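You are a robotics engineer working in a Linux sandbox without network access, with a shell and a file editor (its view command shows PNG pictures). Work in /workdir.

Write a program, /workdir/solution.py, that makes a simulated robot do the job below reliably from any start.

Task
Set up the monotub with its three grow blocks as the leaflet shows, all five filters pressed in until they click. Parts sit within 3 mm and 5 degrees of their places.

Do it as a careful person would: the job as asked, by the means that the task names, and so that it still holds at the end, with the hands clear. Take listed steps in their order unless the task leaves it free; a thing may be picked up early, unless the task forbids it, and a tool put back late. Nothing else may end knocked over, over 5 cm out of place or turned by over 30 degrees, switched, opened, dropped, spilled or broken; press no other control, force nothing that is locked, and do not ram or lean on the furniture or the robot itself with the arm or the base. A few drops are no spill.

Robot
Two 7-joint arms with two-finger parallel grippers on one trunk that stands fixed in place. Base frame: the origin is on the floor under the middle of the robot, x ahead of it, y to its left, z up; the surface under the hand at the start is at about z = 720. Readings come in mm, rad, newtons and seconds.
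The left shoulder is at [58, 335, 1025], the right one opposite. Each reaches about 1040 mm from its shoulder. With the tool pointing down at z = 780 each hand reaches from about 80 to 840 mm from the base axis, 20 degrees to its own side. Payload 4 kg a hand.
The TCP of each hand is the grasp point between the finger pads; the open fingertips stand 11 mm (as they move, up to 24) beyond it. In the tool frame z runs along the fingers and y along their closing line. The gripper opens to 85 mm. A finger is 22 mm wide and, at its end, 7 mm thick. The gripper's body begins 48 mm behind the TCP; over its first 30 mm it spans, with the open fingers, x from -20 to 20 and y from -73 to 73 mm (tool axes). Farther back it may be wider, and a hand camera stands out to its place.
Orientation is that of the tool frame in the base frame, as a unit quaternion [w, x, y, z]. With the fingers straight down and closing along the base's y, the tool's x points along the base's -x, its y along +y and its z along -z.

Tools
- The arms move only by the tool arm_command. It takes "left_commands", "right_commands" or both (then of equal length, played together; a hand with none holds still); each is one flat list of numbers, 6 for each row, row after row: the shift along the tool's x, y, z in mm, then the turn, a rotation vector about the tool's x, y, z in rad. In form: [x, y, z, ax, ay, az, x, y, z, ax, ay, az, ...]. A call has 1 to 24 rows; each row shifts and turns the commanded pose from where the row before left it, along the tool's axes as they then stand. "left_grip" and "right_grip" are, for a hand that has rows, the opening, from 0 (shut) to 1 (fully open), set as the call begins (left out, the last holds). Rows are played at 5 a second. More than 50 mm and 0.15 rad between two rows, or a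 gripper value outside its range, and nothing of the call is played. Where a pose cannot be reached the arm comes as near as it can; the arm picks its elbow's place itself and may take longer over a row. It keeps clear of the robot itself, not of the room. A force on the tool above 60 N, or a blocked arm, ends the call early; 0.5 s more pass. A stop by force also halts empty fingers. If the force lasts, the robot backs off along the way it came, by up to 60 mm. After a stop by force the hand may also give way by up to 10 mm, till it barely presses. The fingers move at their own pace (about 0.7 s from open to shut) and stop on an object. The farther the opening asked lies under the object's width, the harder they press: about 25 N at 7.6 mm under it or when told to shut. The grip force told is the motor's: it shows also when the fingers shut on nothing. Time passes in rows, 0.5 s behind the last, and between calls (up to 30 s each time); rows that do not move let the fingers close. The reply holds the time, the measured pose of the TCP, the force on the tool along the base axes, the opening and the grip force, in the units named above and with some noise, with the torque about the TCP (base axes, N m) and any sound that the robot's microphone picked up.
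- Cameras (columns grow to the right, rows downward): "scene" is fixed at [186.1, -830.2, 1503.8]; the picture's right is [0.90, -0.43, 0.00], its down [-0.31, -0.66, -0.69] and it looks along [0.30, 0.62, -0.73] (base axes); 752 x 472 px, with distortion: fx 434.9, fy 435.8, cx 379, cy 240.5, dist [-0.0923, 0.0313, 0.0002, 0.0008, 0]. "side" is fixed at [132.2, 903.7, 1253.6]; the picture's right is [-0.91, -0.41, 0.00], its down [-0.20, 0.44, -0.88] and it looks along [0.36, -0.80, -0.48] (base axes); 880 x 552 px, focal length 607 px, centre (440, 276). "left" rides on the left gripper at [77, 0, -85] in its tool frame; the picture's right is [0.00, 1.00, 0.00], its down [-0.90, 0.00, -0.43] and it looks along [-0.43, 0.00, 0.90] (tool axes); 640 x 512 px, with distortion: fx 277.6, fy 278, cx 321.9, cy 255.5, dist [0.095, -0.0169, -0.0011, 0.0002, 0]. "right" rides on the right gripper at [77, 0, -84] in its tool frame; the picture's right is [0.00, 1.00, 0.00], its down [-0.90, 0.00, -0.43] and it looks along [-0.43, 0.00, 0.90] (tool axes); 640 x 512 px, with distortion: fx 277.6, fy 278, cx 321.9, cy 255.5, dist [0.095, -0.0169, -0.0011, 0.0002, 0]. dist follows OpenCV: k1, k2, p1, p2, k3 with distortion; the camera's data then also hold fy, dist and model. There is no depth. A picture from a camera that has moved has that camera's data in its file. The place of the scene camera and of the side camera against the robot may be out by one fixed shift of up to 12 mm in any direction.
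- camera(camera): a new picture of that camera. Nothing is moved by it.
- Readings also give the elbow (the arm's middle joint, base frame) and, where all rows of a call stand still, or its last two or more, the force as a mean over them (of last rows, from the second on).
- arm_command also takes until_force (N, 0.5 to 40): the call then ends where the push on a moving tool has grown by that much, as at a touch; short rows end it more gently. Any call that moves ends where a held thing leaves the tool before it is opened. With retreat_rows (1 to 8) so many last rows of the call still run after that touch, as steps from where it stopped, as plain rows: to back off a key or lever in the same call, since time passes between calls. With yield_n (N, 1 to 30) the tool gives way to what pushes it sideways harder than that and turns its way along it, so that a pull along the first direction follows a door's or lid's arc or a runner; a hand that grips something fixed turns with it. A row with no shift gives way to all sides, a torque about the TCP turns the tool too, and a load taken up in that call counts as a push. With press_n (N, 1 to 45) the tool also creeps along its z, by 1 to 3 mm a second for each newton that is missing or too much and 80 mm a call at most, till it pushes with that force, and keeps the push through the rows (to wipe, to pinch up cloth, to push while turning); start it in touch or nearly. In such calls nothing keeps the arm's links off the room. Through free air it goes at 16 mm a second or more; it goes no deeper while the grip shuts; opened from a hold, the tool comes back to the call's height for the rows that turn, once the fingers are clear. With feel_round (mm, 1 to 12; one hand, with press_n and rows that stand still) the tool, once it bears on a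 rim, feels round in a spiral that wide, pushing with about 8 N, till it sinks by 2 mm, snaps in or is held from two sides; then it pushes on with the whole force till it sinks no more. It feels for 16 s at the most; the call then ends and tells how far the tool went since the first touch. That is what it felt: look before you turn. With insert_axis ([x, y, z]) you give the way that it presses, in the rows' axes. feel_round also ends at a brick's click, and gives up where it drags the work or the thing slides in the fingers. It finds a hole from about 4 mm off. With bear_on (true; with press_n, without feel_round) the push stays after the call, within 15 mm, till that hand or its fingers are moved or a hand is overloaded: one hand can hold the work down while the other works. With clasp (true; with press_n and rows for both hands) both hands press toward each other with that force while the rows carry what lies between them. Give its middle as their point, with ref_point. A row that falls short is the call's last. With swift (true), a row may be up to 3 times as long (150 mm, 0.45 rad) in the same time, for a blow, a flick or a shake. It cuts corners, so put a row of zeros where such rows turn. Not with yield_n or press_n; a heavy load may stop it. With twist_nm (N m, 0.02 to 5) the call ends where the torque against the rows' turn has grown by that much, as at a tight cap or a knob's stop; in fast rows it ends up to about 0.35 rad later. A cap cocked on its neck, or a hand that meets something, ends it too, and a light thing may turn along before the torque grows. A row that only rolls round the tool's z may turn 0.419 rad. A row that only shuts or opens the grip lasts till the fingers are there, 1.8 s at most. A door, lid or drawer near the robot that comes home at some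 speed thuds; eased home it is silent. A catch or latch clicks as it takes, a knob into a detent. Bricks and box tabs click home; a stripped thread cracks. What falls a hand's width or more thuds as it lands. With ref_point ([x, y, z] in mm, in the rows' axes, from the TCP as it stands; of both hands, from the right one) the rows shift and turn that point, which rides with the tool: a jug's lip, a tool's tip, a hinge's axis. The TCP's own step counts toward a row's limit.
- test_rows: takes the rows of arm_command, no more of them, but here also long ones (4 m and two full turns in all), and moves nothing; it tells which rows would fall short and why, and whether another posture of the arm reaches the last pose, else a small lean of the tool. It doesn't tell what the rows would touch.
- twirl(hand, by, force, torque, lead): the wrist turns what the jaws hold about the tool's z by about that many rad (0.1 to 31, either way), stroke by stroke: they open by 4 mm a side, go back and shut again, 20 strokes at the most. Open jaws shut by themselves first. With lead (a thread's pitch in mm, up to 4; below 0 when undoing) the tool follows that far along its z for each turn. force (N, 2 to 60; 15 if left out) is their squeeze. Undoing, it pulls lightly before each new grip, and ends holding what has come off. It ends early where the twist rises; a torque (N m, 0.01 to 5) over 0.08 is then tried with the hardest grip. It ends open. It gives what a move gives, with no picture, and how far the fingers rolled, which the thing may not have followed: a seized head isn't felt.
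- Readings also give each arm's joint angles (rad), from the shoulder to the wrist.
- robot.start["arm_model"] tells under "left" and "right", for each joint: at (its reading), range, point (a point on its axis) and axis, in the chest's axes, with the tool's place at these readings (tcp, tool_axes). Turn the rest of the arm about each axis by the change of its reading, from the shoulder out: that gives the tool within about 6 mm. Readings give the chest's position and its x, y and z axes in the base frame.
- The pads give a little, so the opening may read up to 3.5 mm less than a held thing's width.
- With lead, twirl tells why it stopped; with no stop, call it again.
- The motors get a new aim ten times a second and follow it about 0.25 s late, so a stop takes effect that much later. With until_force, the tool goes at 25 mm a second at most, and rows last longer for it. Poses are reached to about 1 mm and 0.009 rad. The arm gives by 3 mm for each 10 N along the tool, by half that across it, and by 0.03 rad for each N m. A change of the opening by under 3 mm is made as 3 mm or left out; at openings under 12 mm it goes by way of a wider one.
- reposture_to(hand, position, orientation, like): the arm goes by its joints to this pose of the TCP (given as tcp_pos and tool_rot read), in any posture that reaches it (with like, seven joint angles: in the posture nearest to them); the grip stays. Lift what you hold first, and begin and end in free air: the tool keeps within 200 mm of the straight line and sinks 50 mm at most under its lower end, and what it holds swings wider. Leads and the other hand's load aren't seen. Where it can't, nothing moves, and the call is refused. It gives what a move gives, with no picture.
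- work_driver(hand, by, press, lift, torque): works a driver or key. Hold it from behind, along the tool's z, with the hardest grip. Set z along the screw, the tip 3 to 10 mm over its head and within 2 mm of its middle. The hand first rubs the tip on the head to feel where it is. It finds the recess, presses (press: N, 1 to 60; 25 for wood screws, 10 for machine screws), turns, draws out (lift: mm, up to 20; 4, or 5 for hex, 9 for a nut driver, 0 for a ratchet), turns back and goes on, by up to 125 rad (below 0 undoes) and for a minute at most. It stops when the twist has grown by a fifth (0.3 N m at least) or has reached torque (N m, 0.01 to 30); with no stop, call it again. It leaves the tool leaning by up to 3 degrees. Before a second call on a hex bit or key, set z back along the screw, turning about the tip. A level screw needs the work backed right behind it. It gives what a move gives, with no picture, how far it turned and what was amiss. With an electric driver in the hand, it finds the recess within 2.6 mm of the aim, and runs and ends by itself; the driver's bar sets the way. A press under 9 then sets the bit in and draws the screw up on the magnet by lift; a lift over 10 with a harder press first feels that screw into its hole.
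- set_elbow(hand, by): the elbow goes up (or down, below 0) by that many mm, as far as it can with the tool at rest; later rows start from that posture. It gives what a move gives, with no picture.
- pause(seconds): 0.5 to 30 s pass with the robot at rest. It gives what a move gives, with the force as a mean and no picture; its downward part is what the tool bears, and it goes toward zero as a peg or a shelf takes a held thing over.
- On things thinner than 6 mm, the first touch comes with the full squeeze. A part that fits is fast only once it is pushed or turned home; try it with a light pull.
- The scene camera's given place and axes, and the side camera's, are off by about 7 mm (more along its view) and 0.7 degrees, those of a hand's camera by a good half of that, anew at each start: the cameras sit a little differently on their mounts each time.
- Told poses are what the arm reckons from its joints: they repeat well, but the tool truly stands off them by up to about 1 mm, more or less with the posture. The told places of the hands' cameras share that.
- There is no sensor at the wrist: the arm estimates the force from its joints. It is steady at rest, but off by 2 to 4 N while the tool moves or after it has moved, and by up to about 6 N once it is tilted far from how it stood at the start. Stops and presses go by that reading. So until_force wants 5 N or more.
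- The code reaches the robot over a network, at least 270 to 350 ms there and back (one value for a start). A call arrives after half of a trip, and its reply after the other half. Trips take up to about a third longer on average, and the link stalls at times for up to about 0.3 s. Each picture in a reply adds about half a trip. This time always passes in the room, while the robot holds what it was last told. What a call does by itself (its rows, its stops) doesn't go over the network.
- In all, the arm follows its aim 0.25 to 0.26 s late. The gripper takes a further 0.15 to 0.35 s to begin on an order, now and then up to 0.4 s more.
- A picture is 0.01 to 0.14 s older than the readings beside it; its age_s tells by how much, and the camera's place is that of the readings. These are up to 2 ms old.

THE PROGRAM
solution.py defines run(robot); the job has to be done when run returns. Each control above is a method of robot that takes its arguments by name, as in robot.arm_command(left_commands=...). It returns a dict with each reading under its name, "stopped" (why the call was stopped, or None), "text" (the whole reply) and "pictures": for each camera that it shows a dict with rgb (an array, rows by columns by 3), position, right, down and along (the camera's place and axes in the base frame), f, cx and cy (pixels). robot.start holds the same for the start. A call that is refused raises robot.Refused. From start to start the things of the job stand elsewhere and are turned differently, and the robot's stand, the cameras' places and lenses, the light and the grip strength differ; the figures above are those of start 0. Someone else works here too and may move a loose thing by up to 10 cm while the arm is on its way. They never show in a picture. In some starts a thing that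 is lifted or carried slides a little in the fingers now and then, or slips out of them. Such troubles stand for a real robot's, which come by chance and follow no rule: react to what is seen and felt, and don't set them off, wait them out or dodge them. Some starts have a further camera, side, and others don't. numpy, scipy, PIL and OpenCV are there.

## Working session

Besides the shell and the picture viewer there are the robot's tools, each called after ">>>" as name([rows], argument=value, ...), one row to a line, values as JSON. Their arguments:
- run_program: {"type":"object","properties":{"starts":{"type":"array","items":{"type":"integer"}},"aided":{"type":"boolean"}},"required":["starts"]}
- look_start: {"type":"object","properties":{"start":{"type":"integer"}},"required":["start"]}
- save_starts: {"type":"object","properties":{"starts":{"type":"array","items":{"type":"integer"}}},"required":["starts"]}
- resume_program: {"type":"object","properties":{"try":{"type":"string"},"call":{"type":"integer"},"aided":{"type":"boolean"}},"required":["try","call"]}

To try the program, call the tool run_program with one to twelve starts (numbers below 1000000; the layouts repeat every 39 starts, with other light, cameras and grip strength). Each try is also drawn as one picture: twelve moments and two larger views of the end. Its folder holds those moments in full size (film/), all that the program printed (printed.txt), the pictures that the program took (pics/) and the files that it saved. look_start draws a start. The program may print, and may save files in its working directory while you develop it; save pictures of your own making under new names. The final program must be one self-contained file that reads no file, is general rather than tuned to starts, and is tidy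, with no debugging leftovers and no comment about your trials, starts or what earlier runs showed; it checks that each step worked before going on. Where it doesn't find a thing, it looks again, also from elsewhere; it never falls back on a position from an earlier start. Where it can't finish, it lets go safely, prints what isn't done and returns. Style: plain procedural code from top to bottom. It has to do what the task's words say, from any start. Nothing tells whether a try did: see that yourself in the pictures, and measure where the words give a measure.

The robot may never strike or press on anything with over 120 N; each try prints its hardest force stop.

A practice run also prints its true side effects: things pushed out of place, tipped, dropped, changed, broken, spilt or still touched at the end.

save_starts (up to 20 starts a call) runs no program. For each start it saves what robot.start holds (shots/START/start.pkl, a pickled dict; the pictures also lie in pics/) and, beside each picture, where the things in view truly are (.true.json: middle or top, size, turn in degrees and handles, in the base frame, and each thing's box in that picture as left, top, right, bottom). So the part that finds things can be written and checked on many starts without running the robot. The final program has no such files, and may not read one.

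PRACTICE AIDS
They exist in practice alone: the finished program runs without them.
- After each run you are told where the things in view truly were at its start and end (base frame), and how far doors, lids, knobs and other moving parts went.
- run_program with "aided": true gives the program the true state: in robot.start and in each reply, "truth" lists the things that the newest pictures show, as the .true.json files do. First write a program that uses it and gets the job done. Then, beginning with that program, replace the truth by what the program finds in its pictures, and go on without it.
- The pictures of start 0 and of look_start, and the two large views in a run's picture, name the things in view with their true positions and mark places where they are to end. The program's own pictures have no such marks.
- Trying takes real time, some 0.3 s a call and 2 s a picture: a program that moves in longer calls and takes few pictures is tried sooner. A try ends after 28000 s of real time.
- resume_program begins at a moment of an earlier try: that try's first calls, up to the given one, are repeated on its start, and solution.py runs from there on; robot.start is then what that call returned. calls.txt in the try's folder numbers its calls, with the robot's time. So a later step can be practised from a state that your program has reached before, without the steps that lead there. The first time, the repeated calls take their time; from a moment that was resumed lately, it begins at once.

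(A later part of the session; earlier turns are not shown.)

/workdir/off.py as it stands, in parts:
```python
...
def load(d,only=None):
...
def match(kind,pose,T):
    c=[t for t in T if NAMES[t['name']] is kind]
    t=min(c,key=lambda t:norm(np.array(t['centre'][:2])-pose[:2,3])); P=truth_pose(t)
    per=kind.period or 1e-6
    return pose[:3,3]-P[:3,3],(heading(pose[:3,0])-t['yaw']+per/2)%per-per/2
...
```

>>> run_program(starts=[2,3,4,5,6,7,8,9,10,11,12,13], aided=true)

```text
start 2: the program ran to its end; ended at 428 s after 198 calls; force stops 0; side effects: none; picture: runs/015_start2/film.png
truly, at the start (base frame, mm): monotub middle [592.0, 101.0, 785.0], turned 3.0 degrees; drain grid middle [905.0, 401.0, 740.0], turned -107.0 degrees; grow block middle [532.0, 549.0, 750.0], turned -93.0 degrees; grow block middle [514.0, 689.0, 750.0], turned 86.0 degrees; grow block middle [545.0, 457.0, 750.0], turned 89.0 degrees; monotub lid middle [730.0, -213.0, 740.0], turned 95.0 degrees; humidity gauge middle [462.0, -334.0, 733.0], turned -179.0 degrees; mist nozzle middle [577.0, -484.0, 742.0], turned -159.0 degrees; air fan middle [646.0, -520.0, 732.0], turned -13.0 degrees; vent filter middle [518.0, 344.0, 738.0], turned -34.0 degrees; vent filter middle [609.0, 308.0, 738.0], turned -1.0 degrees; vent filter middle [495.0, -106.0, 738.0], turned -60.0 degrees; vent filter middle [558.0, -177.0, 738.0], turned -54.0 degrees; fan filter middle [536.0, -290.0, 729.0], turned 80.0 degrees
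truly, at the end (base frame, mm): monotub middle [592.0, 101.0, 785.0], turned 3.0 degrees; drain grid middle [780.0, 361.0, 740.0], turned -60.0 degrees; grow block middle [532.0, 549.0, 750.0], turned -93.0 degrees; grow block middle [514.0, 689.0, 750.0], turned 86.0 degrees; grow block middle [545.0, 457.0, 750.0], turned 89.0 degrees; monotub lid middle [730.0, -213.0, 740.0], turned 95.0 degrees; humidity gauge middle [462.0, -334.0, 733.0], turned -179.0 degrees; mist nozzle middle [577.0, -484.0, 742.0], turned -159.0 degrees; air fan middle [646.0, -520.0, 732.0], turned -13.0 degrees; vent filter middle [518.0, 344.0, 738.0], turned -34.0 degrees; vent filter middle [609.0, 308.0, 738.0], turned -1.0 degrees; vent filter middle [495.0, -106.0, 738.0], turned -60.0 degrees; vent filter middle [558.0, -177.0, 738.0], turned -54.0 degrees; fan filter middle [536.0, -290.0, 729.0], turned 80.0 degrees
Looking again, as there is no place to watch the tub from.
Looking again, as there is no place to watch the tub from.
Looking again, as there is no place to watch the tub from.
Looking again, as there is no place to watch the tub from.
Looking again, as there is no place to watch the tub from.
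Looking again, as there is no place to watch the tub from.
 in its place')
    ~~~~~~^^^^^^^^^^^^^^^^^^^^^^^^^^^^^^^^^^^^^^^^^^^^^^^
  File "solution.py", line 978, in expect
    raise Setback(otherwise)
<run_path>.Setback: the drain grid is not in its place

cpu 54.3 calls 198

start 3: the program ran to its end; ended at 859 s after 426 calls; force stops 0; side effects: none; picture: runs/015_start3/film.png
truly, at the start (base frame, mm): monotub middle [602.0, -98.0, 785.0], turned -161.0 degrees; drain grid middle [765.0, 297.0, 740.0], turned 107.0 degrees; grow block middle [525.0, 556.0, 750.0], turned -17.0 degrees; grow block middle [521.0, 356.0, 750.0], turned -1.0 degrees; grow block middle [390.0, 348.0, 750.0], turned 2.0 degrees; monotub lid middle [674.0, -428.0, 740.0], turned -93.0 degrees; humidity gauge middle [484.0, -408.0, 733.0], turned 69.0 degrees; mist nozzle middle [488.0, -610.0, 742.0], turned -167.0 degrees; air fan middle [436.0, -513.0, 732.0], turned -96.0 degrees; vent filter middle [573.0, 130.0, 738.0], turned -29.0 degrees; vent filter middle [412.0, 109.0, 738.0], turned -41.0 degrees; vent filter middle [473.0, -335.0, 738.0], turned -36.0 degrees; vent filter middle [518.0, -287.0, 738.0], turned -33.0 degrees; fan filter middle [381.0, -346.0, 729.0], turned 78.0 degrees
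truly, at the end (base frame, mm): monotub middle [600.0, -95.0, 785.0], turned -160.0 degrees; drain grid middle [602.0, -94.0, 744.0], turned 20.0 degrees; grow block middle [523.0, -122.0, 762.0], turned -159.0 degrees; grow block middle [677.0, -66.0, 762.0], turned -160.0 degrees; grow block middle [601.0, -94.0, 762.0], turned 20.0 degrees; monotub lid middle [601.0, -94.0, 860.0], turned 20.0 degrees; humidity gauge middle [504.0, -85.0, 859.0], turned 103.0 degrees; mist nozzle middle [536.0, -172.0, 867.0], turned -117.0 degrees; air fan middle [681.0, -65.0, 866.0], turned 20.0 degrees; vent filter middle [733.0, 2.0, 812.0], turned 110.0 degrees; vent filter middle [764.0, -83.0, 812.0], turned 110.0 degrees; vent filter middle [467.0, -191.0, 812.0], turned 109.0 degrees; vent filter middle [437.0, -107.0, 812.0], turned -70.0 degrees; fan filter middle [681.0, -65.0, 881.0], turned 20.0 degrees
Looking again, as the fingers missed the drain grid.
The monotub is set up.
cpu 55.7 calls 426

start 4: the program ran to its end; ended at 1244 s after 586 calls; force stops 0; side effects: none; picture: runs/015_start4/film.png
truly, at the start (base frame, mm): monotub middle [459.0, -216.0, 785.0], turned 82.0 degrees; drain grid middle [687.0, 139.0, 740.0], turned 120.0 degrees; grow block middle [446.0, 306.0, 750.0], turned -97.0 degrees; grow block middle [505.0, 413.0, 750.0], turned 79.0 degrees; grow block middle [414.0, 185.0, 750.0], turned 143.0 degrees; monotub lid middle [634.0, -566.0, 740.0], turned -88.0 degrees; humidity gauge middle [706.0, -299.0, 733.0], turned 160.0 degrees; mist nozzle middle [459.0, -505.0, 742.0], turned -110.0 degrees; air fan middle [471.0, -766.0, 732.0], turned -166.0 degrees; vent filter middle [389.0, 58.0, 738.0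], turned -42.0 degrees; vent filter middle [393.0, -11.0, 738.0], turned -39.0 degrees; vent filter middle [422.0, -410.0, 738.0], turned -23.0 degrees; vent filter middle [486.0, -442.0, 738.0], turned -19.0 degrees; fan filter middle [328.0, -429.0, 729.0], turned -7.0 degrees
truly, at the end (base frame, mm): monotub middle [459.0, -224.0, 785.0], turned 82.0 degrees; drain grid middle [461.0, -223.0, 744.0], turned 82.0 degrees; grow block middle [472.0, -140.0, 762.0], turned -99.0 degrees; grow block middle [460.0, -222.0, 762.0], turned 82.0 degrees; grow block middle [448.0, -305.0, 762.0], turned 82.0 degrees; monotub lid middle [634.0, -566.0, 740.0], turned -88.0 degrees; humidity gauge middle [706.0, -299.0, 733.0], turned 160.0 degrees; mist nozzle middle [459.0, -505.0, 742.0], turned -110.0 degrees; air fan middle [471.0, -766.0, 732.0], turned -166.0 degrees; vent filter middle [526.0, -74.0, 812.0], turned -6.0 degrees; vent filter middle [380.0, -1.0, 738.0], turned -88.0 degrees; vent filter middle [482.0, -387.0, 812.0], turned 172.0 degrees; vent filter middle [486.0, -442.0, 738.0], turned -19.0 degrees; fan filter middle [328.0, -429.0, 729.0], turned -7.0 degrees
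Looking again, as the filter or its vent cannot be seen.
Looking again, as the vent filter does not click.
Looking again, as the vent filter does not click.
Looking again, as the vent filter does not click.
Looking again, as the vent filter does not click.
Looking again, as the vent filter does not click.
Looking again, as the vent filter does not click.
in its place')
    ~~~~~~^^^^^^^^^^^^^^^^^^^^^^^^^^^^^^^^^^^^^^^^^^^^^^^
  File "solution.py", line 978, in expect
    raise Setback(otherwise)
<run_path>.Setback: the vent filter is not in its place

cpu 67.5 calls 586

start 5: the program ran to its end; ended at 981 s after 477 calls; force stops 0; side effects: none; picture: runs/015_start5/film.png
truly, at the start (base frame, mm): monotub middle [546.0, -52.0, 785.0], turned 163.0 degrees; drain grid middle [614.0, 277.0, 740.0], turned -11.0 degrees; grow block middle [433.0, 553.0, 750.0], turned -91.0 degrees; grow block middle [343.0, 400.0, 750.0], turned -167.0 degrees; grow block middle [355.0, 250.0, 750.0], turned -65.0 degrees; monotub lid middle [583.0, -450.0, 740.0], turned -90.0 degrees; humidity gauge middle [442.0, -662.0, 733.0], turned -155.0 degrees; mist nozzle middle [310.0, -544.0, 742.0], turned -63.0 degrees; air fan middle [384.0, -556.0, 732.0], turned -70.0 degrees; vent filter middle [294.0, 137.0, 738.0], turned -21.0 degrees; vent filter middle [328.0, 24.0, 738.0], turned -13.0 degrees; vent filter middle [346.0, -387.0, 738.0], turned -34.0 degrees; vent filter middle [474.0, -261.0, 738.0], turned -45.0 degrees; fan filter middle [312.0, -465.0, 729.0], turned -6.0 degrees; leaflet middle [826.0, -448.0, 853.0], turned -87.0 degrees
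truly, at the end (base frame, mm): monotub middle [549.0, -55.0, 785.0], turned 163.0 degrees; drain grid middle [549.0, -56.0, 744.0], turned 163.0 degrees; grow block middle [471.0, -31.0, 762.0], turned 163.0 degrees; grow block middle [549.0, -56.0, 762.0], turned 163.0 degrees; grow block middle [628.0, -80.0, 762.0], turned 163.0 degrees; monotub lid middle [549.0, -53.0, 860.0], turned -17.0 degrees; humidity gauge middle [478.0, 13.0, 859.0], turned -81.0 degrees; mist nozzle middle [450.0, -75.0, 867.0], turned 10.0 degrees; air fan middle [631.0, -78.0, 866.0], turned -17.0 degrees; vent filter middle [411.0, 35.0, 812.0], turned -133.0 degrees; vent filter middle [713.0, -59.0, 812.0], turned -100.0 degrees; vent filter middle [686.0, -145.0, 812.0], turned -108.0 degrees; vent filter middle [385.0, -51.0, 812.0], turned -107.0 degrees; fan filter middle [631.0, -78.0, 881.0], turned 9.0 degrees
Looking again, as the drain grid slipped out of the fingers.
Looking again, as something is in the way at the grow block.
Looking again, as the grow block cannot be put in its place as it is held.
Looking again, as the grow block slipped out of the fingers.
The monotub is set up.
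cpu 65.5 calls 477

start 6: the program ran to its end; ended at 867 s after 419 calls; force stops 0; side effects: none; picture: runs/015_start6/film.png
truly, at the start (base frame, mm): monotub middle [550.0, 50.0, 785.0], turned -90.0 degrees; drain grid middle [789.0, 407.0, 740.0], turned 117.0 degrees; grow block middle [504.0, 639.0, 750.0], turned -158.0 degrees; grow block middle [522.0, 511.0, 750.0], turned -90.0 degrees; grow block middle [514.0, 414.0, 750.0], turned -76.0 degrees; monotub lid middle [731.0, -269.0, 740.0], turned -91.0 degrees; humidity gauge middle [747.0, -20.0, 733.0], turned -6.0 degrees; mist nozzle middle [455.0, -135.0, 742.0], turned 141.0 degrees; air fan middle [524.0, -309.0, 732.0], turned -145.0 degrees; vent filter middle [485.0, 329.0, 738.0], turned -3.0 degrees; vent filter middle [556.0, 313.0, 738.0], turned -47.0 degrees; vent filter middle [517.0, -232.0, 738.0], turned -17.0 degrees; vent filter middle [527.0, -167.0, 738.0], turned -14.0 degrees; fan filter middle [437.0, -259.0, 729.0], turned 67.0 degrees
truly, at the end (base frame, mm): monotub middle [553.0, 51.0, 785.0], turned -90.0 degrees; drain grid middle [553.0, 49.0, 744.0], turned 91.0 degrees; grow block middle [553.0, 51.0, 762.0], turned 90.0 degrees; grow block middle [553.0, -31.0, 762.0], turned -89.0 degrees; grow block middle [553.0, 133.0, 762.0], turned -90.0 degrees; monotub lid middle [553.0, 50.0, 860.0], turned -89.0 degrees; humidity gauge middle [747.0, -20.0, 733.0], turned -6.0 degrees; mist nozzle middle [455.0, -135.0, 742.0], turned 141.0 degrees; air fan middle [524.0, -309.0, 732.0], turned -145.0 degrees; vent filter middle [597.0, 209.0, 812.0], turned 1.0 degrees; vent filter middle [507.0, 208.0, 812.0], turned 1.0 degrees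; vent filter middle [599.0, -107.0, 812.0], turned 1.0 degrees; vent filter middle [509.0, -107.0, 812.0], turned 1.0 degrees; fan filter middle [437.0, -259.0, 729.0], turned 67.0 degrees
Looking again, as something is in the way at the grow block.
Looking again, as something is in the way at the mist nozzle.
Looking again, as something is in the way at the mist nozzle.
Looking again, as something is in the way at the mist nozzle.
Looking again, as something is in the way at the mist nozzle.
Looking again, as something is in the way at the mist nozzle.
Looking again, as something is in the way at the mist nozzle.
in its place')
    ~~~~~~^^^^^^^^^^^^^^^^^^^^^^^^^^^^^^^^^^^^^^^^^^^^^^^
  File "solution.py", line 978, in expect
    raise Setback(otherwise)
<run_path>.Setback: the mist nozzle is not in its place

cpu 69.0 calls 419

start 7: the program ran to its end; ended at 564 s after 209 calls; force stops 0; side effects: mt block0 on the floor; picture: runs/015_start7/film.png
truly, at the start (base frame, mm): monotub middle [488.0, -102.0, 785.0], turned 116.0 degrees; drain grid middle [639.0, 295.0, 740.0], turned 133.0 degrees; grow block middle [372.0, 427.0, 750.0], turned -91.0 degrees; grow block middle [359.0, 316.0, 750.0], turned -96.0 degrees; grow block middle [366.0, 222.0, 750.0], turned -90.0 degrees; monotub lid middle [578.0, -446.0, 740.0], turned -89.0 degrees; humidity gauge middle [442.0, -717.0, 733.0], turned -45.0 degrees; mist nozzle middle [314.0, -307.0, 742.0], turned -86.0 degrees; air fan middle [405.0, -493.0, 732.0], turned 75.0 degrees; vent filter middle [326.0, 132.0, 738.0], turned -43.0 degrees; vent filter middle [419.0, 123.0, 738.0], turned -21.0 degrees; vent filter middle [354.0, -375.0, 738.0], turned -31.0 degrees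; vent filter middle [411.0, -318.0, 738.0], turned -58.0 degrees; fan filter middle [302.0, -448.0, 729.0], turned -60.0 degrees; leaflet middle [835.0, -383.0, 853.0], turned -92.0 degrees
truly, at the end (base frame, mm): monotub middle [500.0, -95.0, 785.0], turned 116.0 degrees; drain grid middle [500.0, -95.0, 744.0], turned 116.0 degrees; grow block middle [294.0, 820.0, 30.0], turned -27.0 degrees; grow block middle [358.0, 303.0, 750.0], turned -102.0 degrees; grow block middle [366.0, 222.0, 750.0], turned -90.0 degrees; monotub lid middle [578.0, -446.0, 740.0], turned -89.0 degrees; humidity gauge middle [442.0, -717.0, 733.0], turned -45.0 degrees; mist nozzle middle [314.0, -307.0, 742.0], turned -86.0 degrees; air fan middle [405.0, -493.0, 732.0], turned 75.0 degrees; vent filter middle [326.0, 132.0, 738.0], turned -43.0 degrees; vent filter middle [419.0, 123.0, 738.0], turned -21.0 degrees; vent filter middle [354.0, -375.0, 738.0], turned -31.0 degrees; vent filter middle [411.0, -318.0, 738.0], turned -58.0 degrees; fan filter middle [302.0, -448.0, 729.0], turned -60.0 degrees; leaflet middle [835.0, -383.0, 853.0], turned -92.0 degrees
Looking again, as the grow block slipped out of the fingers.
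Looking again, as no hand can bring the grow block to its place.
Looking again, as no hand can bring the grow block to its place.
Looking again, as no hand can bring the grow block to its place.
Looking again, as no hand can bring the grow block to its place.
Looking again, as no hand can bring the grow block to its place.
 in its place')
    ~~~~~~^^^^^^^^^^^^^^^^^^^^^^^^^^^^^^^^^^^^^^^^^^^^^^^
  File "solution.py", line 978, in expect
    raise Setback(otherwise)
<run_path>.Setback: the grow block is not in its place

cpu 178.9 calls 209

start 8: the program ran to its end; ended at 820 s after 413 calls; force stops 0; side effects: none; picture: runs/015_start8/film.png
truly, at the start (base frame, mm): monotub middle [594.0, 55.0, 785.0], turned -138.0 degrees; drain grid middle [716.0, 473.0, 740.0], turned -128.0 degrees; grow block middle [444.0, 627.0, 750.0], turned 48.0 degrees; grow block middle [430.0, 488.0, 750.0], turned -106.0 degrees; grow block middle [368.0, 379.0, 750.0], turned -86.0 degrees; monotub lid middle [661.0, -298.0, 740.0], turned -88.0 degrees; humidity gauge middle [374.0, -324.0, 733.0], turned -131.0 degrees; mist nozzle middle [464.0, -572.0, 742.0], turned -159.0 degrees; air fan middle [362.0, -490.0, 732.0], turned -166.0 degrees; vent filter middle [386.0, 283.0, 738.0], turned -44.0 degrees; vent filter middle [486.0, 271.0, 738.0], turned -14.0 degrees; vent filter middle [386.0, -218.0, 738.0], turned -3.0 degrees; vent filter middle [492.0, -175.0, 738.0], turned -54.0 degrees; fan filter middle [362.0, -114.0, 729.0], turned -30.0 degrees
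truly, at the end (base frame, mm): monotub middle [594.0, 59.0, 785.0], turned -137.0 degrees; drain grid middle [596.0, 59.0, 744.0], turned -137.0 degrees; grow block middle [654.0, 113.0, 762.0], turned 43.0 degrees; grow block middle [535.0, 2.0, 762.0], turned -137.0 degrees; grow block middle [595.0, 59.0, 762.0], turned -137.0 degrees; monotub lid middle [593.0, 58.0, 860.0], turned -137.0 degrees; humidity gauge middle [687.0, 86.0, 859.0], turned 166.0 degrees; mist nozzle middle [624.0, 155.0, 867.0], turned -11.0 degrees; air fan middle [531.0, 1.0, 866.0], turned -138.0 degrees; vent filter middle [740.0, 133.0, 812.0], turned -46.0 degrees; vent filter middle [680.0, 199.0, 812.0], turned 132.0 degrees; vent filter middle [508.0, -81.0, 812.0], turned -47.0 degrees; vent filter middle [447.0, -15.0, 812.0], turned -45.0 degrees; fan filter middle [531.0, 1.0, 881.0], turned -32.0 degrees
Looking again, as the fingers missed the drain grid.
The monotub is set up.
cpu 55.9 calls 413

start 9: the program ran to its end; ended at 790 s after 397 calls; force stops 0; side effects: none; picture: runs/015_start9/film.png
truly, at the start (base frame, mm): monotub middle [500.0, -100.0, 785.0], turned -90.0 degrees; drain grid middle [732.0, 231.0, 740.0], turned 171.0 degrees; grow block middle [557.0, 497.0, 750.0], turned -102.0 degrees; grow block middle [472.0, 376.0, 750.0], turned -99.0 degrees; grow block middle [451.0, 247.0, 750.0], turned -101.0 degrees; monotub lid middle [682.0, -449.0, 740.0], turned -89.0 degrees; humidity gauge middle [448.0, -423.0, 733.0], turned -157.0 degrees; mist nozzle middle [521.0, -299.0, 742.0], turned 148.0 degrees; air fan middle [527.0, -458.0, 732.0], turned -95.0 degrees; vent filter middle [519.0, 92.0, 738.0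], turned -38.0 degrees; vent filter middle [435.0, 78.0, 738.0], turned -25.0 degrees; vent filter middle [410.0, -327.0, 738.0], turned -29.0 degrees; vent filter middle [521.0, -377.0, 738.0], turned -26.0 degrees; fan filter middle [517.0, -620.0, 729.0], turned -92.0 degrees
truly, at the end (base frame, mm): monotub middle [501.0, -98.0, 785.0], turned -91.0 degrees; drain grid middle [502.0, -99.0, 744.0], turned 90.0 degrees; grow block middle [502.0, -98.0, 762.0], turned -90.0 degrees; grow block middle [501.0, -181.0, 762.0], turned -90.0 degrees; grow block middle [502.0, -16.0, 762.0], turned -91.0 degrees; monotub lid middle [502.0, -96.0, 860.0], turned -91.0 degrees; humidity gauge middle [544.0, -8.0, 859.0], turned 23.0 degrees; mist nozzle middle [452.0, -8.0, 867.0], turned -35.0 degrees; air fan middle [501.0, -181.0, 866.0], turned 90.0 degrees; vent filter middle [548.0, 59.0, 812.0], turned 178.0 degrees; vent filter middle [458.0, 60.0, 812.0], turned 0.0 degrees; vent filter middle [455.0, -256.0, 812.0], turned 179.0 degrees; vent filter middle [545.0, -256.0, 812.0], turned 1.0 degrees; fan filter middle [501.0, -181.0, 881.0], turned 117.0 degrees
The monotub is set up.
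cpu 55.2 calls 397

start 10: the program ran to its end; ended at 767 s after 376 calls; force stops 0; side effects: none; picture: runs/015_start10/film.png
truly, at the start (base frame, mm): monotub middle [450.0, 50.0, 785.0], turned -90.0 degrees; drain grid middle [765.0, 197.0, 740.0], turned -118.0 degrees; grow block middle [396.0, 599.0, 750.0], turned -101.0 degrees; grow block middle [495.0, 464.0, 750.0], turned -92.0 degrees; grow block middle [432.0, 374.0, 750.0], turned -86.0 degrees; monotub lid middle [631.0, -288.0, 740.0], turned -88.0 degrees; humidity gauge middle [423.0, -144.0, 733.0], turned -88.0 degrees; mist nozzle middle [588.0, -526.0, 742.0], turned 13.0 degrees; air fan middle [374.0, -314.0, 732.0], turned -6.0 degrees; vent filter middle [365.0, 293.0, 738.0], turned -11.0 degrees; vent filter middle [531.0, 271.0, 738.0], turned -7.0 degrees; vent filter middle [380.0, -215.0, 738.0], turned -45.0 degrees; vent filter middle [485.0, -193.0, 738.0], turned -22.0 degrees; fan filter middle [450.0, -271.0, 729.0], turned -86.0 degrees
truly, at the end (base frame, mm): monotub middle [450.0, 52.0, 785.0], turned -91.0 degrees; drain grid middle [450.0, 53.0, 744.0], turned -90.0 degrees; grow block middle [451.0, 135.0, 762.0], turned -91.0 degrees; grow block middle [450.0, 51.0, 762.0], turned -91.0 degrees; grow block middle [451.0, -32.0, 762.0], turned -90.0 degrees; monotub lid middle [452.0, 54.0, 860.0], turned -91.0 degrees; humidity gauge middle [495.0, 141.0, 859.0], turned -117.0 degrees; mist nozzle middle [403.0, 142.0, 867.0], turned 77.0 degrees; air fan middle [451.0, -31.0, 866.0], turned 89.0 degrees; vent filter middle [496.0, 209.0, 812.0], turned 179.0 degrees; vent filter middle [406.0, 210.0, 812.0], turned 179.0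 degrees; vent filter middle [493.0, -106.0, 812.0], turned 0.0 degrees; vent filter middle [403.0, -105.0, 812.0], turned 0.0 degrees; fan filter middle [451.0, -31.0, 881.0], turned 77.0 degrees
The monotub is set up.
cpu 64.0 calls 376

start 11: the program ran to its end; ended at 902 s after 446 calls; force stops 0; side effects: none; picture: runs/015_start11/film.png
truly, at the start (base frame, mm): monotub middle [577.0, -108.0, 785.0], turned 103.0 degrees; drain grid middle [662.0, 368.0, 740.0], turned 120.0 degrees; grow block middle [359.0, 491.0, 750.0], turned -158.0 degrees; grow block middle [417.0, 313.0, 750.0], turned 90.0 degrees; grow block middle [397.0, 219.0, 750.0], turned -92.0 degrees; monotub lid middle [635.0, -489.0, 740.0], turned -92.0 degrees; humidity gauge middle [338.0, -447.0, 733.0], turned 79.0 degrees; mist nozzle middle [350.0, -281.0, 742.0], turned 17.0 degrees; air fan middle [399.0, -649.0, 732.0], turned -48.0 degrees; vent filter middle [420.0, 108.0, 738.0], turned -42.0 degrees; vent filter middle [585.0, 143.0, 738.0], turned -53.0 degrees; vent filter middle [354.0, -337.0, 738.0], turned -37.0 degrees; vent filter middle [438.0, -332.0, 738.0], turned -27.0 degrees; fan filter middle [461.0, -439.0, 729.0], turned 162.0 degrees; leaflet middle [879.0, -429.0, 853.0], turned -86.0 degrees
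truly, at the end (base frame, mm): monotub middle [578.0, -109.0, 785.0], turned 103.0 degrees; drain grid middle [579.0, -109.0, 744.0], turned 103.0 degrees; grow block middle [579.0, -109.0, 762.0], turned 103.0 degrees; grow block middle [561.0, -29.0, 762.0], turned 102.0 degrees; grow block middle [597.0, -190.0, 762.0], turned -77.0 degrees; monotub lid middle [579.0, -108.0, 860.0], turned -77.0 degrees; humidity gauge middle [601.0, -13.0, 859.0], turned -103.0 degrees; mist nozzle middle [511.0, -33.0, 867.0], turned 161.0 degrees; air fan middle [598.0, -191.0, 866.0], turned 103.0 degrees; vent filter middle [587.0, 55.0, 812.0], turned -168.0 degrees; vent filter middle [499.0, 34.0, 812.0], turned 13.0 degrees; vent filter middle [570.0, -273.0, 812.0], turned 13.0 degrees; vent filter middle [658.0, -253.0, 812.0], turned -170.0 degrees; fan filter middle [598.0, -191.0, 881.0], turned -3.0 degrees
Looking again, as the fingers missed the drain grid.
The monotub is set up.
cpu 57.6 calls 446

start 12: the program ran to its end; ended at 769 s after 398 calls; force stops 0; side effects: none; picture: runs/015_start12/film.png
truly, at the start (base frame, mm): monotub middle [490.0, -13.0, 785.0], turned 87.0 degrees; drain grid middle [801.0, 252.0, 740.0], turned -98.0 degrees; grow block middle [413.0, 541.0, 750.0], turned -168.0 degrees; grow block middle [458.0, 417.0, 750.0], turned -96.0 degrees; grow block middle [502.0, 318.0, 750.0], turned -84.0 degrees; monotub lid middle [689.0, -446.0, 740.0], turned -89.0 degrees; humidity gauge middle [664.0, -181.0, 733.0], turned -1.0 degrees; mist nozzle middle [477.0, -198.0, 742.0], turned 99.0 degrees; air fan middle [479.0, -532.0, 732.0], turned 57.0 degrees; vent filter middle [553.0, 185.0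, 738.0], turned -37.0 degrees; vent filter middle [430.0, 201.0, 738.0], turned 6.0 degrees; vent filter middle [414.0, -224.0, 738.0], turned 7.0 degrees; vent filter middle [569.0, -254.0, 738.0], turned -54.0 degrees; fan filter middle [438.0, -339.0, 729.0], turned 79.0 degrees
truly, at the end (base frame, mm): monotub middle [490.0, -14.0, 785.0], turned 87.0 degrees; drain grid middle [491.0, -13.0, 744.0], turned -93.0 degrees; grow block middle [491.0, -14.0, 762.0], turned 87.0 degrees; grow block middle [495.0, 67.0, 762.0], turned -93.0 degrees; grow block middle [486.0, -96.0, 762.0], turned -93.0 degrees; monotub lid middle [490.0, -14.0, 860.0], turned -93.0 degrees; humidity gauge middle [537.0, 72.0, 859.0], turned 131.0 degrees; mist nozzle middle [444.0, 77.0, 867.0], turned 98.0 degrees; air fan middle [486.0, -98.0, 866.0], turned 177.0 degrees; vent filter middle [543.0, 141.0, 812.0], turned -3.0 degrees; vent filter middle [453.0, 146.0, 812.0], turned 173.0 degrees; vent filter middle [527.0, -174.0, 812.0], turned -1.0 degrees; vent filter middle [437.0, -169.0, 812.0], turned 170.0 degrees; fan filter middle [486.0, -98.0, 881.0], turned -104.0 degrees
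Looking again, as the fingers missed the fan.
The monotub is set up.
cpu 61.7 calls 398

start 13: the program ran to its end; ended at 602 s after 271 calls; force stops 0; side effects: none; picture: runs/015_start13/film.png
truly, at the start (base frame, mm): monotub middle [588.0, 6.0, 785.0], turned 39.0 degrees; drain grid middle [755.0, 333.0, 740.0], turned -12.0 degrees; grow block middle [462.0, 526.0, 750.0], turned -20.0 degrees; grow block middle [445.0, 381.0, 750.0], turned -99.0 degrees; grow block middle [461.0, 280.0, 750.0], turned -85.0 degrees; monotub lid middle [690.0, -390.0, 740.0], turned -91.0 degrees; humidity gauge middle [416.0, -385.0, 733.0], turned -37.0 degrees; mist nozzle middle [450.0, -575.0, 742.0], turned -169.0 degrees; air fan middle [491.0, -212.0, 732.0], turned -24.0 degrees; vent filter middle [473.0, 210.0, 738.0], turned -28.0 degrees; vent filter middle [527.0, 204.0, 738.0], turned -28.0 degrees; vent filter middle [410.0, -225.0, 738.0], turned -42.0 degrees; vent filter middle [498.0, -320.0, 738.0], turned -7.0 degrees; fan filter middle [517.0, -429.0, 729.0], turned -105.0 degrees
truly, at the end (base frame, mm): monotub middle [588.0, 7.0, 785.0], turned 39.0 degrees; drain grid middle [591.0, 7.0, 744.0], turned -140.0 degrees; grow block middle [651.0, 59.0, 762.0], turned -140.0 degrees; grow block middle [589.0, 6.0, 762.0], turned -141.0 degrees; grow block middle [526.0, -46.0, 762.0], turned -141.0 degrees; monotub lid middle [690.0, -390.0, 740.0], turned -91.0 degrees; humidity gauge middle [416.0, -385.0, 733.0], turned -37.0 degrees; mist nozzle middle [450.0, -575.0, 742.0], turned -169.0 degrees; air fan middle [491.0, -212.0, 732.0], turned -24.0 degrees; vent filter middle [473.0, 210.0, 738.0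], turned -28.0 degrees; vent filter middle [527.0, 204.0, 738.0], turned -28.0 degrees; vent filter middle [739.0, 72.0, 812.0], turned -51.0 degrees; vent filter middle [682.0, 142.0, 812.0], turned 130.0 degrees; fan filter middle [517.0, -429.0, 729.0], turned -105.0 degrees
Looking again, as no hand can bring the vent filter to its place.
Looking again, as no hand can bring the vent filter to its place.
Looking again, as no hand can bring the vent filter to its place.
Looking again, as no hand can bring the vent filter to its place.
Looking again, as no hand can bring the vent filter to its place.
Looking again, as no hand can bring the vent filter to its place.
in its place')
    ~~~~~~^^^^^^^^^^^^^^^^^^^^^^^^^^^^^^^^^^^^^^^^^^^^^^^
  File "solution.py", line 978, in expect
    raise Setback(otherwise)
<run_path>.Setback: the vent filter is not in its place

cpu 94.7 calls 271
```

```bash
cd /workdir && export OPENBLAS_NUM_THREADS=1 && cat > tmp/slips.py <<'E'
import sys,glob,pickle,numpy as np
np.set_printoptions(precision=1,suppress=True,linewidth=200)
for d in sorted(sum([glob.glob(a) for a in sys.argv[1:]],[])):
    try: log=pickle.load(open(d+'/log.pkl','rb'))
    except Exception: continue
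    for n,(name,kw,r) in enumerate(log):
        if r.get('stopped') and 'left the tool' in r['stopped']:
            h='left' if 'left hand' in r['stopped'] else 'right'
            m=n-1
            while log[m][0]=='camera': m-=1
            p=log[m][2]
            before=log[n-1][2].get('truth') or []
            tcp=np.array(p[h+'_tcp_pos'])
            t=min(before,key=lambda t:np.linalg.norm(np.array(t['centre'])-tcp)) if before else None
            print(d[5:],n,r['stopped'][8:17],r.get('heard'),'from',tcp,'at',r[h+'_tcp_pos'],'w',p[h+'_grip_width'],'F',p[h+'_grip_force'],'dt %.1f'%(r['t']-p['t']))
            if t:
                print('    ',t['name'],t['centre'],t['yaw'],t['tilt'])
                others=[np.array(o['centre']) for o in before if o['name']==t['name'] and o is not t]
                for k in (n,n+1,n+2,n+5,n+9):
                    c=[o for o in log[min(k,len(log)-1)][2].get('truth') or [] if o['name']==t['name'] and all(np.linalg.norm(np.array(o['centre'])-q)>30 for q in others)]
                    c.sort(key=lambda o:np.linalg.norm(np.array(o['centre'])-tcp))
                    if c and k in (n,n+5): print('       ',k,c[0]['centre'],c[0]['yaw'],c[0]['tilt'])
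E
python3 tmp/slips.py 'runs/01[1-5]*'
```

```text
011_start0 44 in row 6  thud from [448.9 365.  817.3] at [450.8, 264.1, 934.4] w 54.9 F 25.0 dt 2.3
     grow block [448.0, 365.0, 790.0] -92.0 0
        44 [450.0, 370.0, 748.0] 45.0 90
        49 [450.0, 370.0, 748.0] 45.0 90
013_start1 94 in row 7  None from [401.8 494.5 775.8] at [400.8, 496.0, 815.8] w 54.7 F 44.1 dt 2.4
     grow block [401.0, 495.0, 750.0] -104.0 0
        94 [400.0, 494.0, 750.0] -103.0 1
        99 [400.0, 496.0, 750.0] -103.0 0
014_start0 46 in row 8  thud from [448.1 364.5 815.9] at [449.9, 216.9, 934.4] w 54.9 F 24.4 dt 2.7
     grow block [448.0, 364.0, 790.0] -91.0 0
        46 [458.0, 387.0, 750.0] -39.0 89
        51 [459.0, 385.0, 747.0] -87.0 90
014_start1 20 in row 6  thud from [768.4  71.7 806.9] at [684.6, 38.5, 925.5] w 6.0 F 43.0 dt 2.6
     drain grid [778.0, 32.0, 779.0] -84.0 1
        20 [780.0, 31.0, 740.0] -84.0 0
        25 [780.0, 31.0, 740.0] -84.0 0
014_start1 85 in row 9  thud from [650.9 470.5 815.1] at [571.0, 273.2, 934.4] w 55.2 F 43.9 dt 3.1
     grow block [651.0, 471.0, 789.0] -119.0 0
        85 [613.0, 374.0, 750.0] -107.0 0
        90 [613.0, 374.0, 750.0] -107.0 0
014_start1 126 in row 3  None from [401.9 495.7 815.8] at [401.1, 496.1, 922.7] w 54.7 F 43.4 dt 1.9
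     grow block [402.0, 495.0, 790.0] -104.0 0
        126 [401.0, 497.0, 750.0] -104.0 0
        131 [401.0, 497.0, 750.0] -104.0 0
015_start5 18 in row 5  None from [654.3 266.6 768.1] at [653.8, 265.3, 804.0] w 6.0 F 43.2 dt 1.7
     drain grid [615.0, 277.0, 740.0] -11.0 0
        18 [615.0, 276.0, 740.0] -11.0 0
        23 [615.0, 276.0, 740.0] -11.0 0
015_start5 165 in row 12 thud from [344.  401.2 816.1] at [477.0, 103.2, 931.6] w 56.0 F 44.1 dt 3.8
     grow block [344.0, 400.0, 789.0] -166.0 0
        165 [407.0, 162.0, 750.0] 171.0 0
        170 [407.0, 162.0, 750.0] 171.0 0
015_start7 143 in row 7  None from [370.4 426.2 815.5] at [396.4, 300.6, 933.4] w 55.1 F 27.5 dt 3.0
     grow block [372.0, 427.0, 789.0] -91.0 0
        143 [349.0, 768.0, 273.0] 17.0 146
        148 [294.0, 820.0, 30.0] -27.0 180
```

```bash
cd /workdir && cut -c1-200 runs/015_start7/log.txt | grep -v -E "survey|search" | sed -n '1,32p'
```

```text
11 t20 take drain grid left [223.   9.   0.] 1.0
14 t58 locate drain grid (0.0 1.5 -0.0 | 0.0 -0.0 0.3) 0.67 315
17 t65 width 5.9
19 t67 in hand drain grid (-0.3 -0.4 1.0 | 0.0 -0.2 -0.2) 0.72 177
21 t72 in hand drain grid (-3.9 0.1 6.0 | 0.3 -0.4 -0.0) 0.49 182
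23 t78 locate tub (0.1 -0.0 0.0 | 0.0 -0.0 0.1) 0.88 239
23 t78 put drain grid [206.  10.   0.] 0.7
26 t85 in hand drain grid (-10.5 0.3 -1.2 | 0.9 -7.2 -0.0) 0.5 165
29 t92 lowered (-0.5 -0.2 1.1 | 0.3 0.1 -0.0) [0.1, 1.4, -0.7]
33 t97 locate tub (-1.0 0.5 -0.0 | -0.0 -0.0 0.0) 0.21 367
33 t97 SITS drain grid (2.7 3.4 -1.1 | -0.3 0.2 -0.1) 0.94 310
33 t97 LEVEL drain grid (2.8 3.4 -0.0 | -0.0 0.0 -0.1) 0.86 319
33 t97 take drain grid right [-154.    9.   -0.] 0.4
34 t103 short left (376.9 499.3 1019.8 | 179.9 0.0 0.3) (380.0 500.0 1020.0 | 180.0 0.0 -0.0)
36 t108 locate drain grid (1.8 1.1 0.0 | -0.0 -0.0 -0.1) 0.95 313
39 t116 width 5.9
41 t118 in hand drain grid (-0.4 0.0 -0.6 | 0.2 -0.1 -0.1) 0.83 175
43 t121 in hand drain grid (-0.0 -0.2 0.0 | -0.1 -0.0 0.0) 0.82 175
45 t126 locate tub (2.6 -0.9 0.0 | -0.0 0.0 -0.0) 0.87 269
45 t126 put drain grid [-154.    9.    0.] 0.0
48 t134 in hand drain grid (0.0 0.2 -0.0 | 0.3 0.0 -0.0) 0.83 174
51 t139 lowered (0.1 0.0 1.0 | -0.1 -0.0 0.1) [-2.4, 0.0, 0.5]
55 t145 locate tub (-0.4 1.6 0.0 | -0.0 -0.0 -0.2) 0.69 390
55 t145 SITS drain grid (0.8 -2.0 0.7 | -0.1 0.2 -0.2) 0.94 325
55 t145 LEVEL drain grid (0.8 -2.1 0.0 | -0.0 0.0 -0.1) 0.93 325
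55 t145 take drain grid right [-154.    9.   -0.] 0.4
58 t152 locate drain grid (-0.2 0.3 0.0 | -0.0 -0.0 0.0) 0.93 313
61 t159 width 5.9
63 t162 in hand drain grid (0.1 0.1 -1.8 | 0.5 -0.1 -0.1) 0.83 174
65 t164 in hand drain grid (-0.0 -0.1 0.0 | -0.1 -0.1 0.0) 0.83 174
67 t169 locate tub (-0.0 -1.3 -0.0 | -0.0 0.0 0.1) 0.88 276
67 t169 put drain grid [-154.    9.    0.] 0.0
```

```bash
cd /workdir && cat > tmp/slides.py <<'E'
import sys,glob,re
for d in sorted(sum([glob.glob(a) for a in sys.argv[1:]],[])):
    out=[]
    for l in open(d+'/log.txt'):
        m=re.match(r'(\d+) t(\d+) in hand (.*) \((\S+) (\S+) (\S+) \| (\S+) (\S+) (\S+)\) (\S+)',l)
        if ' take ' in l: out.append('|'+l.split(' take ')[1].split(' left')[0].split(' right')[0].replace('grow ','').replace('drain ','').replace(' filter','F').replace('mist ','').replace('humidity ','')[:4])
        if m:
            x,y,z,a,b,c=map(float,m.groups()[3:9])
            if max(abs(x),abs(z))>2.2 or abs(b)>3: out.append('%s(%.0f,%.0f,%.0f°)'%(m.group(1),x,z,b))
        if 'slipped out' in l: out.append('OUT')
    print(d[5:],' '.join(out))
E
python3 tmp/slides.py 'runs/01[3-5]*'
```

```text
013_start1 |grid |bloc |bloc |bloc OUT |bloc |vent |vent |vent 223(-1,4,4°) |vent |vent 297(-0,2,3°) |vent 326(1,2,-3°)
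013_start5 |grid 22(-0,3,-0°) |bloc 49(0,2,-0°) |bloc |bloc |vent |vent |vent |vent |vent |vent 307(-2,3,4°)
014_start0 |grid 21(-1,4,-0°) |bloc OUT |bloc |bloc |bloc |bloc |bloc
014_start1 |grid OUT |grid |bloc |bloc OUT |bloc 106(-0,2,-0°) |bloc OUT |bloc |vent |vent |vent |vent |vent |lid |nozz 391(-0,8,1°) |gaug |fan |fanF
015_start10 |grid |bloc |bloc |bloc |vent |vent |vent |vent |lid |nozz |gaug 312(-7,1,26°) |fan |fanF
015_start11 |grid |grid 40(1,7,-0°) |grid |bloc |bloc |bloc |vent |vent |vent |vent |lid |nozz |gaug |fan 396(-0,8,-0°) |fanF
015_start12 |grid |bloc |bloc |bloc |vent |vent |vent |vent |lid |nozz |gaug |fan |fan |fanF
015_start13 |grid |bloc |bloc |bloc |vent |vent |vent
015_start2 |grid |grid |grid |grid |grid |grid
015_start3 |grid |grid |bloc |bloc |bloc |vent |vent |vent |vent |lid |nozz |gaug |fan |fanF
015_start4 |grid |bloc |bloc |bloc |vent |vent |vent |vent |vent |vent |vent |vent |vent
015_start5 |grid OUT |grid |bloc |bloc 84(-7,9,11°) 86(8,9,-11°) |bloc 114(-0,3,1°) |bloc |bloc OUT |bloc |vent |vent |vent |vent 323(1,5,-5°) |lid |nozz |gaug |fan |fanF
015_start6 |grid |bloc |bloc |bloc |bloc |vent |vent |vent |vent |lid |nozz |nozz |nozz |nozz |nozz |nozz
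015_start7 |grid 21(-4,6,-0°) 26(-10,-1,-7°) |grid |grid |grid |grid |bloc OUT
015_start8 |grid |grid |bloc |bloc |bloc |vent |vent |vent |vent |lid |nozz |gaug |fan |fanF
015_start9 |grid |bloc |bloc |bloc |vent |vent |vent |vent |lid |nozz 310(-2,2,2°) |gaug |fan |fanF
```

```bash
cd /workdir && for s in 3 8 11 12; do echo "== $s"; grep -B5 -A1 "fingers missed" runs/015_start$s/log.txt | cut -c1-170; done; echo == 6; grep -B4 "in the way" runs/015_start6/log.txt | cut -c1-250 | head -24; echo == 5;  grep -B6 -E "in the way|cannot be put" runs/015_start5/log.txt | cut -c1-250 | grep -v -E "search|locate (vent|mist|hum|fan|lid)"
```

```text
== 3
11 t20 search fan filter ('(380.7 -345.8 720.0 | -0.0 0.0 0.7)', (0.9), (1.68), 248)
11 t20 survey [('tub', '(601.8 -97.5 720.0 | -0.0 -0.0 19.4)'), ('lid', '(673.4 -428.2 720.0 | -0.0 0.0 -92.5)'), ('drain grid', '(764.9 296.7 720.0 | -0.0 -0.0 -73.4)'),
11 t20 take drain grid left [197.   9.   0.] 1.4
14 t58 locate drain grid (-0.3 0.8 -0.0 | 0.0 -0.0 -0.1) 0.73 308
17 t66 width 0.0
17 t66 SETBACK the fingers missed the drain grid
30 t88 locate tub (0.1 0.0 -0.0 | 0.0 0.0 0.0) 0.88 857
== 8
11 t20 search fan filter ('(362.2 -114.1 720.0 | -0.0 0.0 -0.3)', (0.86), (1.66), 430)
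11 t20 survey [('tub', '(593.6 54.9 720.0 | -0.0 0.0 41.8)'), ('lid', '(661.1 -297.4 720.0 | 0.0 -0.0 -88.1)'), ('drain grid', '(715.5 472.0 720.0 | -0.0 0.0 52.1)'), ('g
11 t20 take drain grid left [142.   9.   0.] 0.4
14 t58 locate drain grid (0.4 -0.3 -0.0 | -0.0 -0.0 0.3) 0.86 314
17 t66 width 0.0
17 t66 SETBACK the fingers missed the drain grid
30 t88 locate tub (-0.1 0.2 -0.0 | 0.0 0.0 0.0) 0.87 829
== 11
11 t20 search fan filter ('(460.8 -439.0 720.0 | -0.0 0.0 -1.2)', (0.93), (1.71), 322)
11 t20 survey [('tub', '(576.9 -107.7 720.0 | -0.0 0.0 -76.7)'), ('lid', '(634.5 -488.6 720.0 | -0.0 0.0 -91.8)'), ('drain grid', '(663.1 368.1 720.0 | -0.0 -0.0 -60.0)')
11 t20 take drain grid left [210.   9.   0.] 1.0
14 t58 locate drain grid (-0.2 0.1 -0.0 | 0.0 0.0 -0.0) 0.83 316
17 t66 width 0.0
17 t66 SETBACK the fingers missed the drain grid
30 t88 locate tub (0.1 -0.0 0.0 | 0.0 -0.0 0.1) 0.93 958
== 12
327 t642 SITS humidity gauge (-0.5 0.0 0.1 | 0.2 1.0 -0.2) 0.95 84
327 t642 LEVEL humidity gauge (-0.1 -0.1 -0.0 | 0.0 0.0 -0.4) 0.95 84
327 t642 take fan right [-214.   -0.    0.] 0.0
329 t648 locate fan (0.6 -0.7 0.0 | -0.0 0.0 0.4) 0.78 101
332 t655 width 38.0
332 t655 SETBACK the fingers missed the fan
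345 t676 locate lid (-0.5 0.1 -0.0 | -0.0 -0.0 -0.1) 0.94 335
== 6
59 t148 LEVEL grow block (0.6 1.2 0.0 | 0.0 0.0 -0.2) 0.94 66
59 t148 take grow block left [180.   0.   0.] 5.4
61 t153 locate grow block (0.2 0.3 0.0 | -0.0 0.0 -0.1) 0.94 66
63 t157 stopped stopped in row 8 (left hand): the force on the tool changed by as much as was asked; the c {'left': ('(521.7 511.6 795.8 | -179.5 0.0 -0.2)', [-1.8, -1.7, 2.4])}
63 t157 SETBACK something is in the way at the grow block
--
310 t622 LEVEL lid (0.2 0.2 0.0 | 0.0 0.0 0.3) 0.93 360
310 t622 take mist nozzle left [59. -5. -0.] 1.5
314 t638 locate mist nozzle (0.4 0.7 0.0 | -0.0 0.0 -0.9) 0.9 89
316 t643 stopped stopped in row 10 (left hand): the force on the tool changed by as much as was asked; the  {'left': ('(454.8 -138.0 767.3 | -179.8 5.3 -121.6)', [-0.4, -1.1, 1.6])}
316 t643 SETBACK something is in the way at the mist nozzle
--
329 t667 locate fan filter (0.4 0.7 -0.0 | -0.0 0.0 0.1) 0.74 175
329 t667 take mist nozzle left [58. -5. -0.] 1.5
332 t678 locate mist nozzle (0.3 0.4 0.0 | -0.0 0.0 1.5) 0.88 89
334 t683 stopped stopped in row 10 (left hand): the force on the tool changed by as much as was asked; the  {'left': ('(455.3 -138.1 767.7 | 180.0 5.0 -120.9)', [-0.6, -0.9, 2.4])}
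334 t683 SETBACK something is in the way at the mist nozzle
--
347 t706 take mist nozzle left [60. -5. -0.] 1.5
349 t718 short left (452.3 -138.1 828.5 | 179.7 5.0 -120.5) (454.6 -137.8 831.2 | -180.0 5.0 -120.4)
350 t718 locate mist nozzle (0.4 0.6 0.0 | -0.0 0.0 -1.0) 0.89 90
352 t723 stopped stopped in row 11 (left hand): the force on the tool changed by as much as was asked; the  {'left': ('(455.8 -137.3 767.3 | 179.8 5.1 -121.5)', [-0.9, 0.0, 2.1])}
352 t723 SETBACK something is in the way at the mist nozzle
--
== 5
58 t148 locate tub (-0.1 0.8 0.0 | 0.0 -0.0 -0.0) 0.79 417
58 t148 SITS drain grid (0.5 -0.6 -0.2 | -0.1 0.1 0.1) 0.87 319
58 t148 LEVEL drain grid (0.4 -0.6 -0.0 | -0.0 0.0 0.1) 0.86 319
58 t148 take grow block left [178.  -0.   0.] 5.3
61 t157 locate grow block (-0.7 0.2 0.0 | -0.0 -0.0 0.0) 0.94 66
63 t162 stopped stopped in row 7 (left hand): the force on the tool changed by as much as was asked; the c {'left': ('(432.5 553.7 795.8 | 179.8 0.3 -1.4)', [-1.0, -1.0, 2.7])}
63 t162 SETBACK something is in the way at the grow block
--
76 t184 take grow block left [174.  -0.   0.] 5.3
79 t193 locate grow block (-0.6 0.6 -0.0 | -0.0 -0.0 -0.0) 0.92 66
82 t200 width 54.7
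84 t203 in hand grow block (-6.9 0.0 9.2 | 0.3 10.8 0.2) 0.36 66
84 t203 SETBACK the grow block cannot be put in its place as it is held
```

```bash
cd /workdir && cat > tmp/tr.py <<'E'
import sys,pickle,numpy as np
d,a,b,name=sys.argv[1],int(sys.argv[2]),int(sys.argv[3]),sys.argv[4]
log=pickle.load(open('runs/'+d+'/log.pkl','rb'))
for n in range(a,b+1):
    nm,kw,r=log[n]
    h='left' if 'left_commands' in kw else 'right'
    print(n,nm[:3],r.get('t'),h[0],r.get(h+'_tcp_pos'),r.get(h+'_contact_force'),r.get(h+'_grip_width'),'|',[(t['centre'],t['yaw'],t['tilt']) for t in r.get('truth') or [] if t['name']==name][:int(sys.argv[5]) if len(sys.argv)>5 else 3])
E
python3 tmp/tr.py 015_start3 13 17 'drain grid';python3 tmp/tr.py 015_start8 14 17 'drain grid'; python3 tmp/tr.py 015_start12 328 332 'air fan';  python3 tmp/tr.py 015_start5 60 63 'grow block'; python3 tmp/tr.py 015_start6 60 63 'grow block'; python3 tmp/tr.py 015_start6 313 317 'monotub lid'
```

```text
13 arm 58.2 l [774.5, 257.2, 877.7] [-0.4, 0.5, 0.4] 85.1 | [([765.0, 297.0, 740.0], 107.0, 0)]
14 cam None r None None None | [([765.0, 297.0, 740.0], 107.0, 0)]
15 arm 60.6 l [773.7, 256.6, 812.1] [-0.8, 1.5, 0.1] 30.4 | [([823.0, 339.0, 740.0], 106.0, 0)]
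16 arm 63.6 l [773.7, 256.4, 766.4] [-0.2, 0.5, 1.5] 30.4 | [([823.0, 339.0, 740.0], 106.0, 0)]
17 arm 65.6 l [773.9, 256.3, 766.7] [-0.4, 0.6, 1.5] 0.0 | [([823.0, 339.0, 740.0], 106.0, 0)]
14 cam None r None None None | [([716.0, 473.0, 740.0], -128.0, 0)]
15 arm 60.7 l [738.3, 507.5, 811.6] [1.1, 0.5, 1.1] 30.4 | [([714.0, 396.0, 740.0], -128.0, 0)]
16 arm 63.5 l [737.8, 507.6, 767.4] [0.9, 0.8, 0.1] 29.9 | [([714.0, 396.0, 740.0], -128.0, 0)]
17 arm 65.6 l [737.9, 507.6, 767.6] [0.9, 0.8, 0.0] 0.0 | [([714.0, 396.0, 740.0], -128.0, 0)]
328 arm 647.8 r [478.9, -531.3, 819.8] [-1.8, -1.4, -0.6] 85.2 | [([479.0, -532.0, 732.0], 57.0, 0)]
329 cam None r None None None | [([479.0, -532.0, 732.0], 57.0, 0)]
330 arm 649.9 r [479.6, -531.0, 797.8] [0.3, -1.2, 0.1] 68.0 | [([479.0, -532.0, 732.0], 57.0, 0)]
331 arm 652.9 r [478.9, -532.1, 751.2] [-0.7, 1.1, 0.2] 68.0 | [([448.0, -472.0, 732.0], 53.0, 0)]
332 arm 654.9 r [479.0, -532.1, 751.4] [-0.6, 1.1, 0.3] 38.0 | [([448.0, -472.0, 732.0], 53.0, 0)]
60 arm 157.4 l [432.9, 554.1, 887.2] [0.0, -1.0, 1.1] 84.8 | [([433.0, 553.0, 750.0], -91.0, 0), ([343.0, 400.0, 750.0], -167.0, 0), ([355.0, 250.0, 750.0], -65.0, 0)]
61 cam None r None None None | [([433.0, 553.0, 750.0], -91.0, 0), ([343.0, 400.0, 750.0], -167.0, 0), ([355.0, 250.0, 750.0], -65.0, 0)]
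62 arm 159.9 l [432.9, 553.0, 820.6] [0.0, -0.8, 1.4] 70.0 | [([447.0, 487.0, 750.0], -96.0, 0), ([343.0, 400.0, 750.0], -167.0, 0), ([355.0, 250.0, 750.0], -65.0, 0)]
63 arm 162.3 l [432.5, 553.7, 795.8] [-1.0, -1.0, 2.7] 70.0 | [([447.0, 487.0, 750.0], -96.0, 0), ([343.0, 400.0, 750.0], -167.0, 0), ([355.0, 250.0, 750.0], -65.0, 0)]
60 arm 152.7 l [522.0, 511.8, 887.7] [-1.3, -0.8, 0.4] 85.2 | [([504.0, 639.0, 750.0], -158.0, 0), ([522.0, 511.0, 750.0], -90.0, 0), ([551.0, 132.0, 762.0], -90.0, 0)]
61 cam None r None None None | [([504.0, 639.0, 750.0], -158.0, 0), ([522.0, 511.0, 750.0], -90.0, 0), ([551.0, 132.0, 762.0], -90.0, 0)]
62 arm 155.0 l [522.8, 511.4, 820.7] [-0.6, 0.0, 0.6] 70.4 | [([504.0, 639.0, 750.0], -158.0, 0), ([464.0, 534.0, 750.0], -89.0, 0), ([551.0, 132.0, 762.0], -90.0, 0)]
63 arm 157.4 l [521.7, 511.6, 795.8] [-1.8, -1.7, 2.4] 70.4 | [([504.0, 639.0, 750.0], -158.0, 0), ([464.0, 534.0, 750.0], -89.0, 0), ([551.0, 132.0, 762.0], -90.0, 0)]
313 arm 638.0 l [455.0, -138.6, 831.2] [1.3, -0.9, 0.8] 84.8 | [([553.0, 51.0, 860.0], -90.0, 0)]
314 cam None r None None None | [([553.0, 51.0, 860.0], -90.0, 0)]
315 arm 640.2 l [454.8, -137.4, 806.0] [-0.3, -0.2, 1.8] 50.0 | [([553.0, 51.0, 860.0], -90.0, 0)]
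316 arm 643.2 l [454.8, -138.0, 767.3] [-0.4, -1.1, 1.6] 50.0 | [([553.0, 51.0, 860.0], -90.0, 0)]
317 arm 645.0 l [454.9, -137.9, 767.4] [0.0, -0.9, 1.1] 68.0 | [([553.0, 51.0, 860.0], -90.0, 0)]
```

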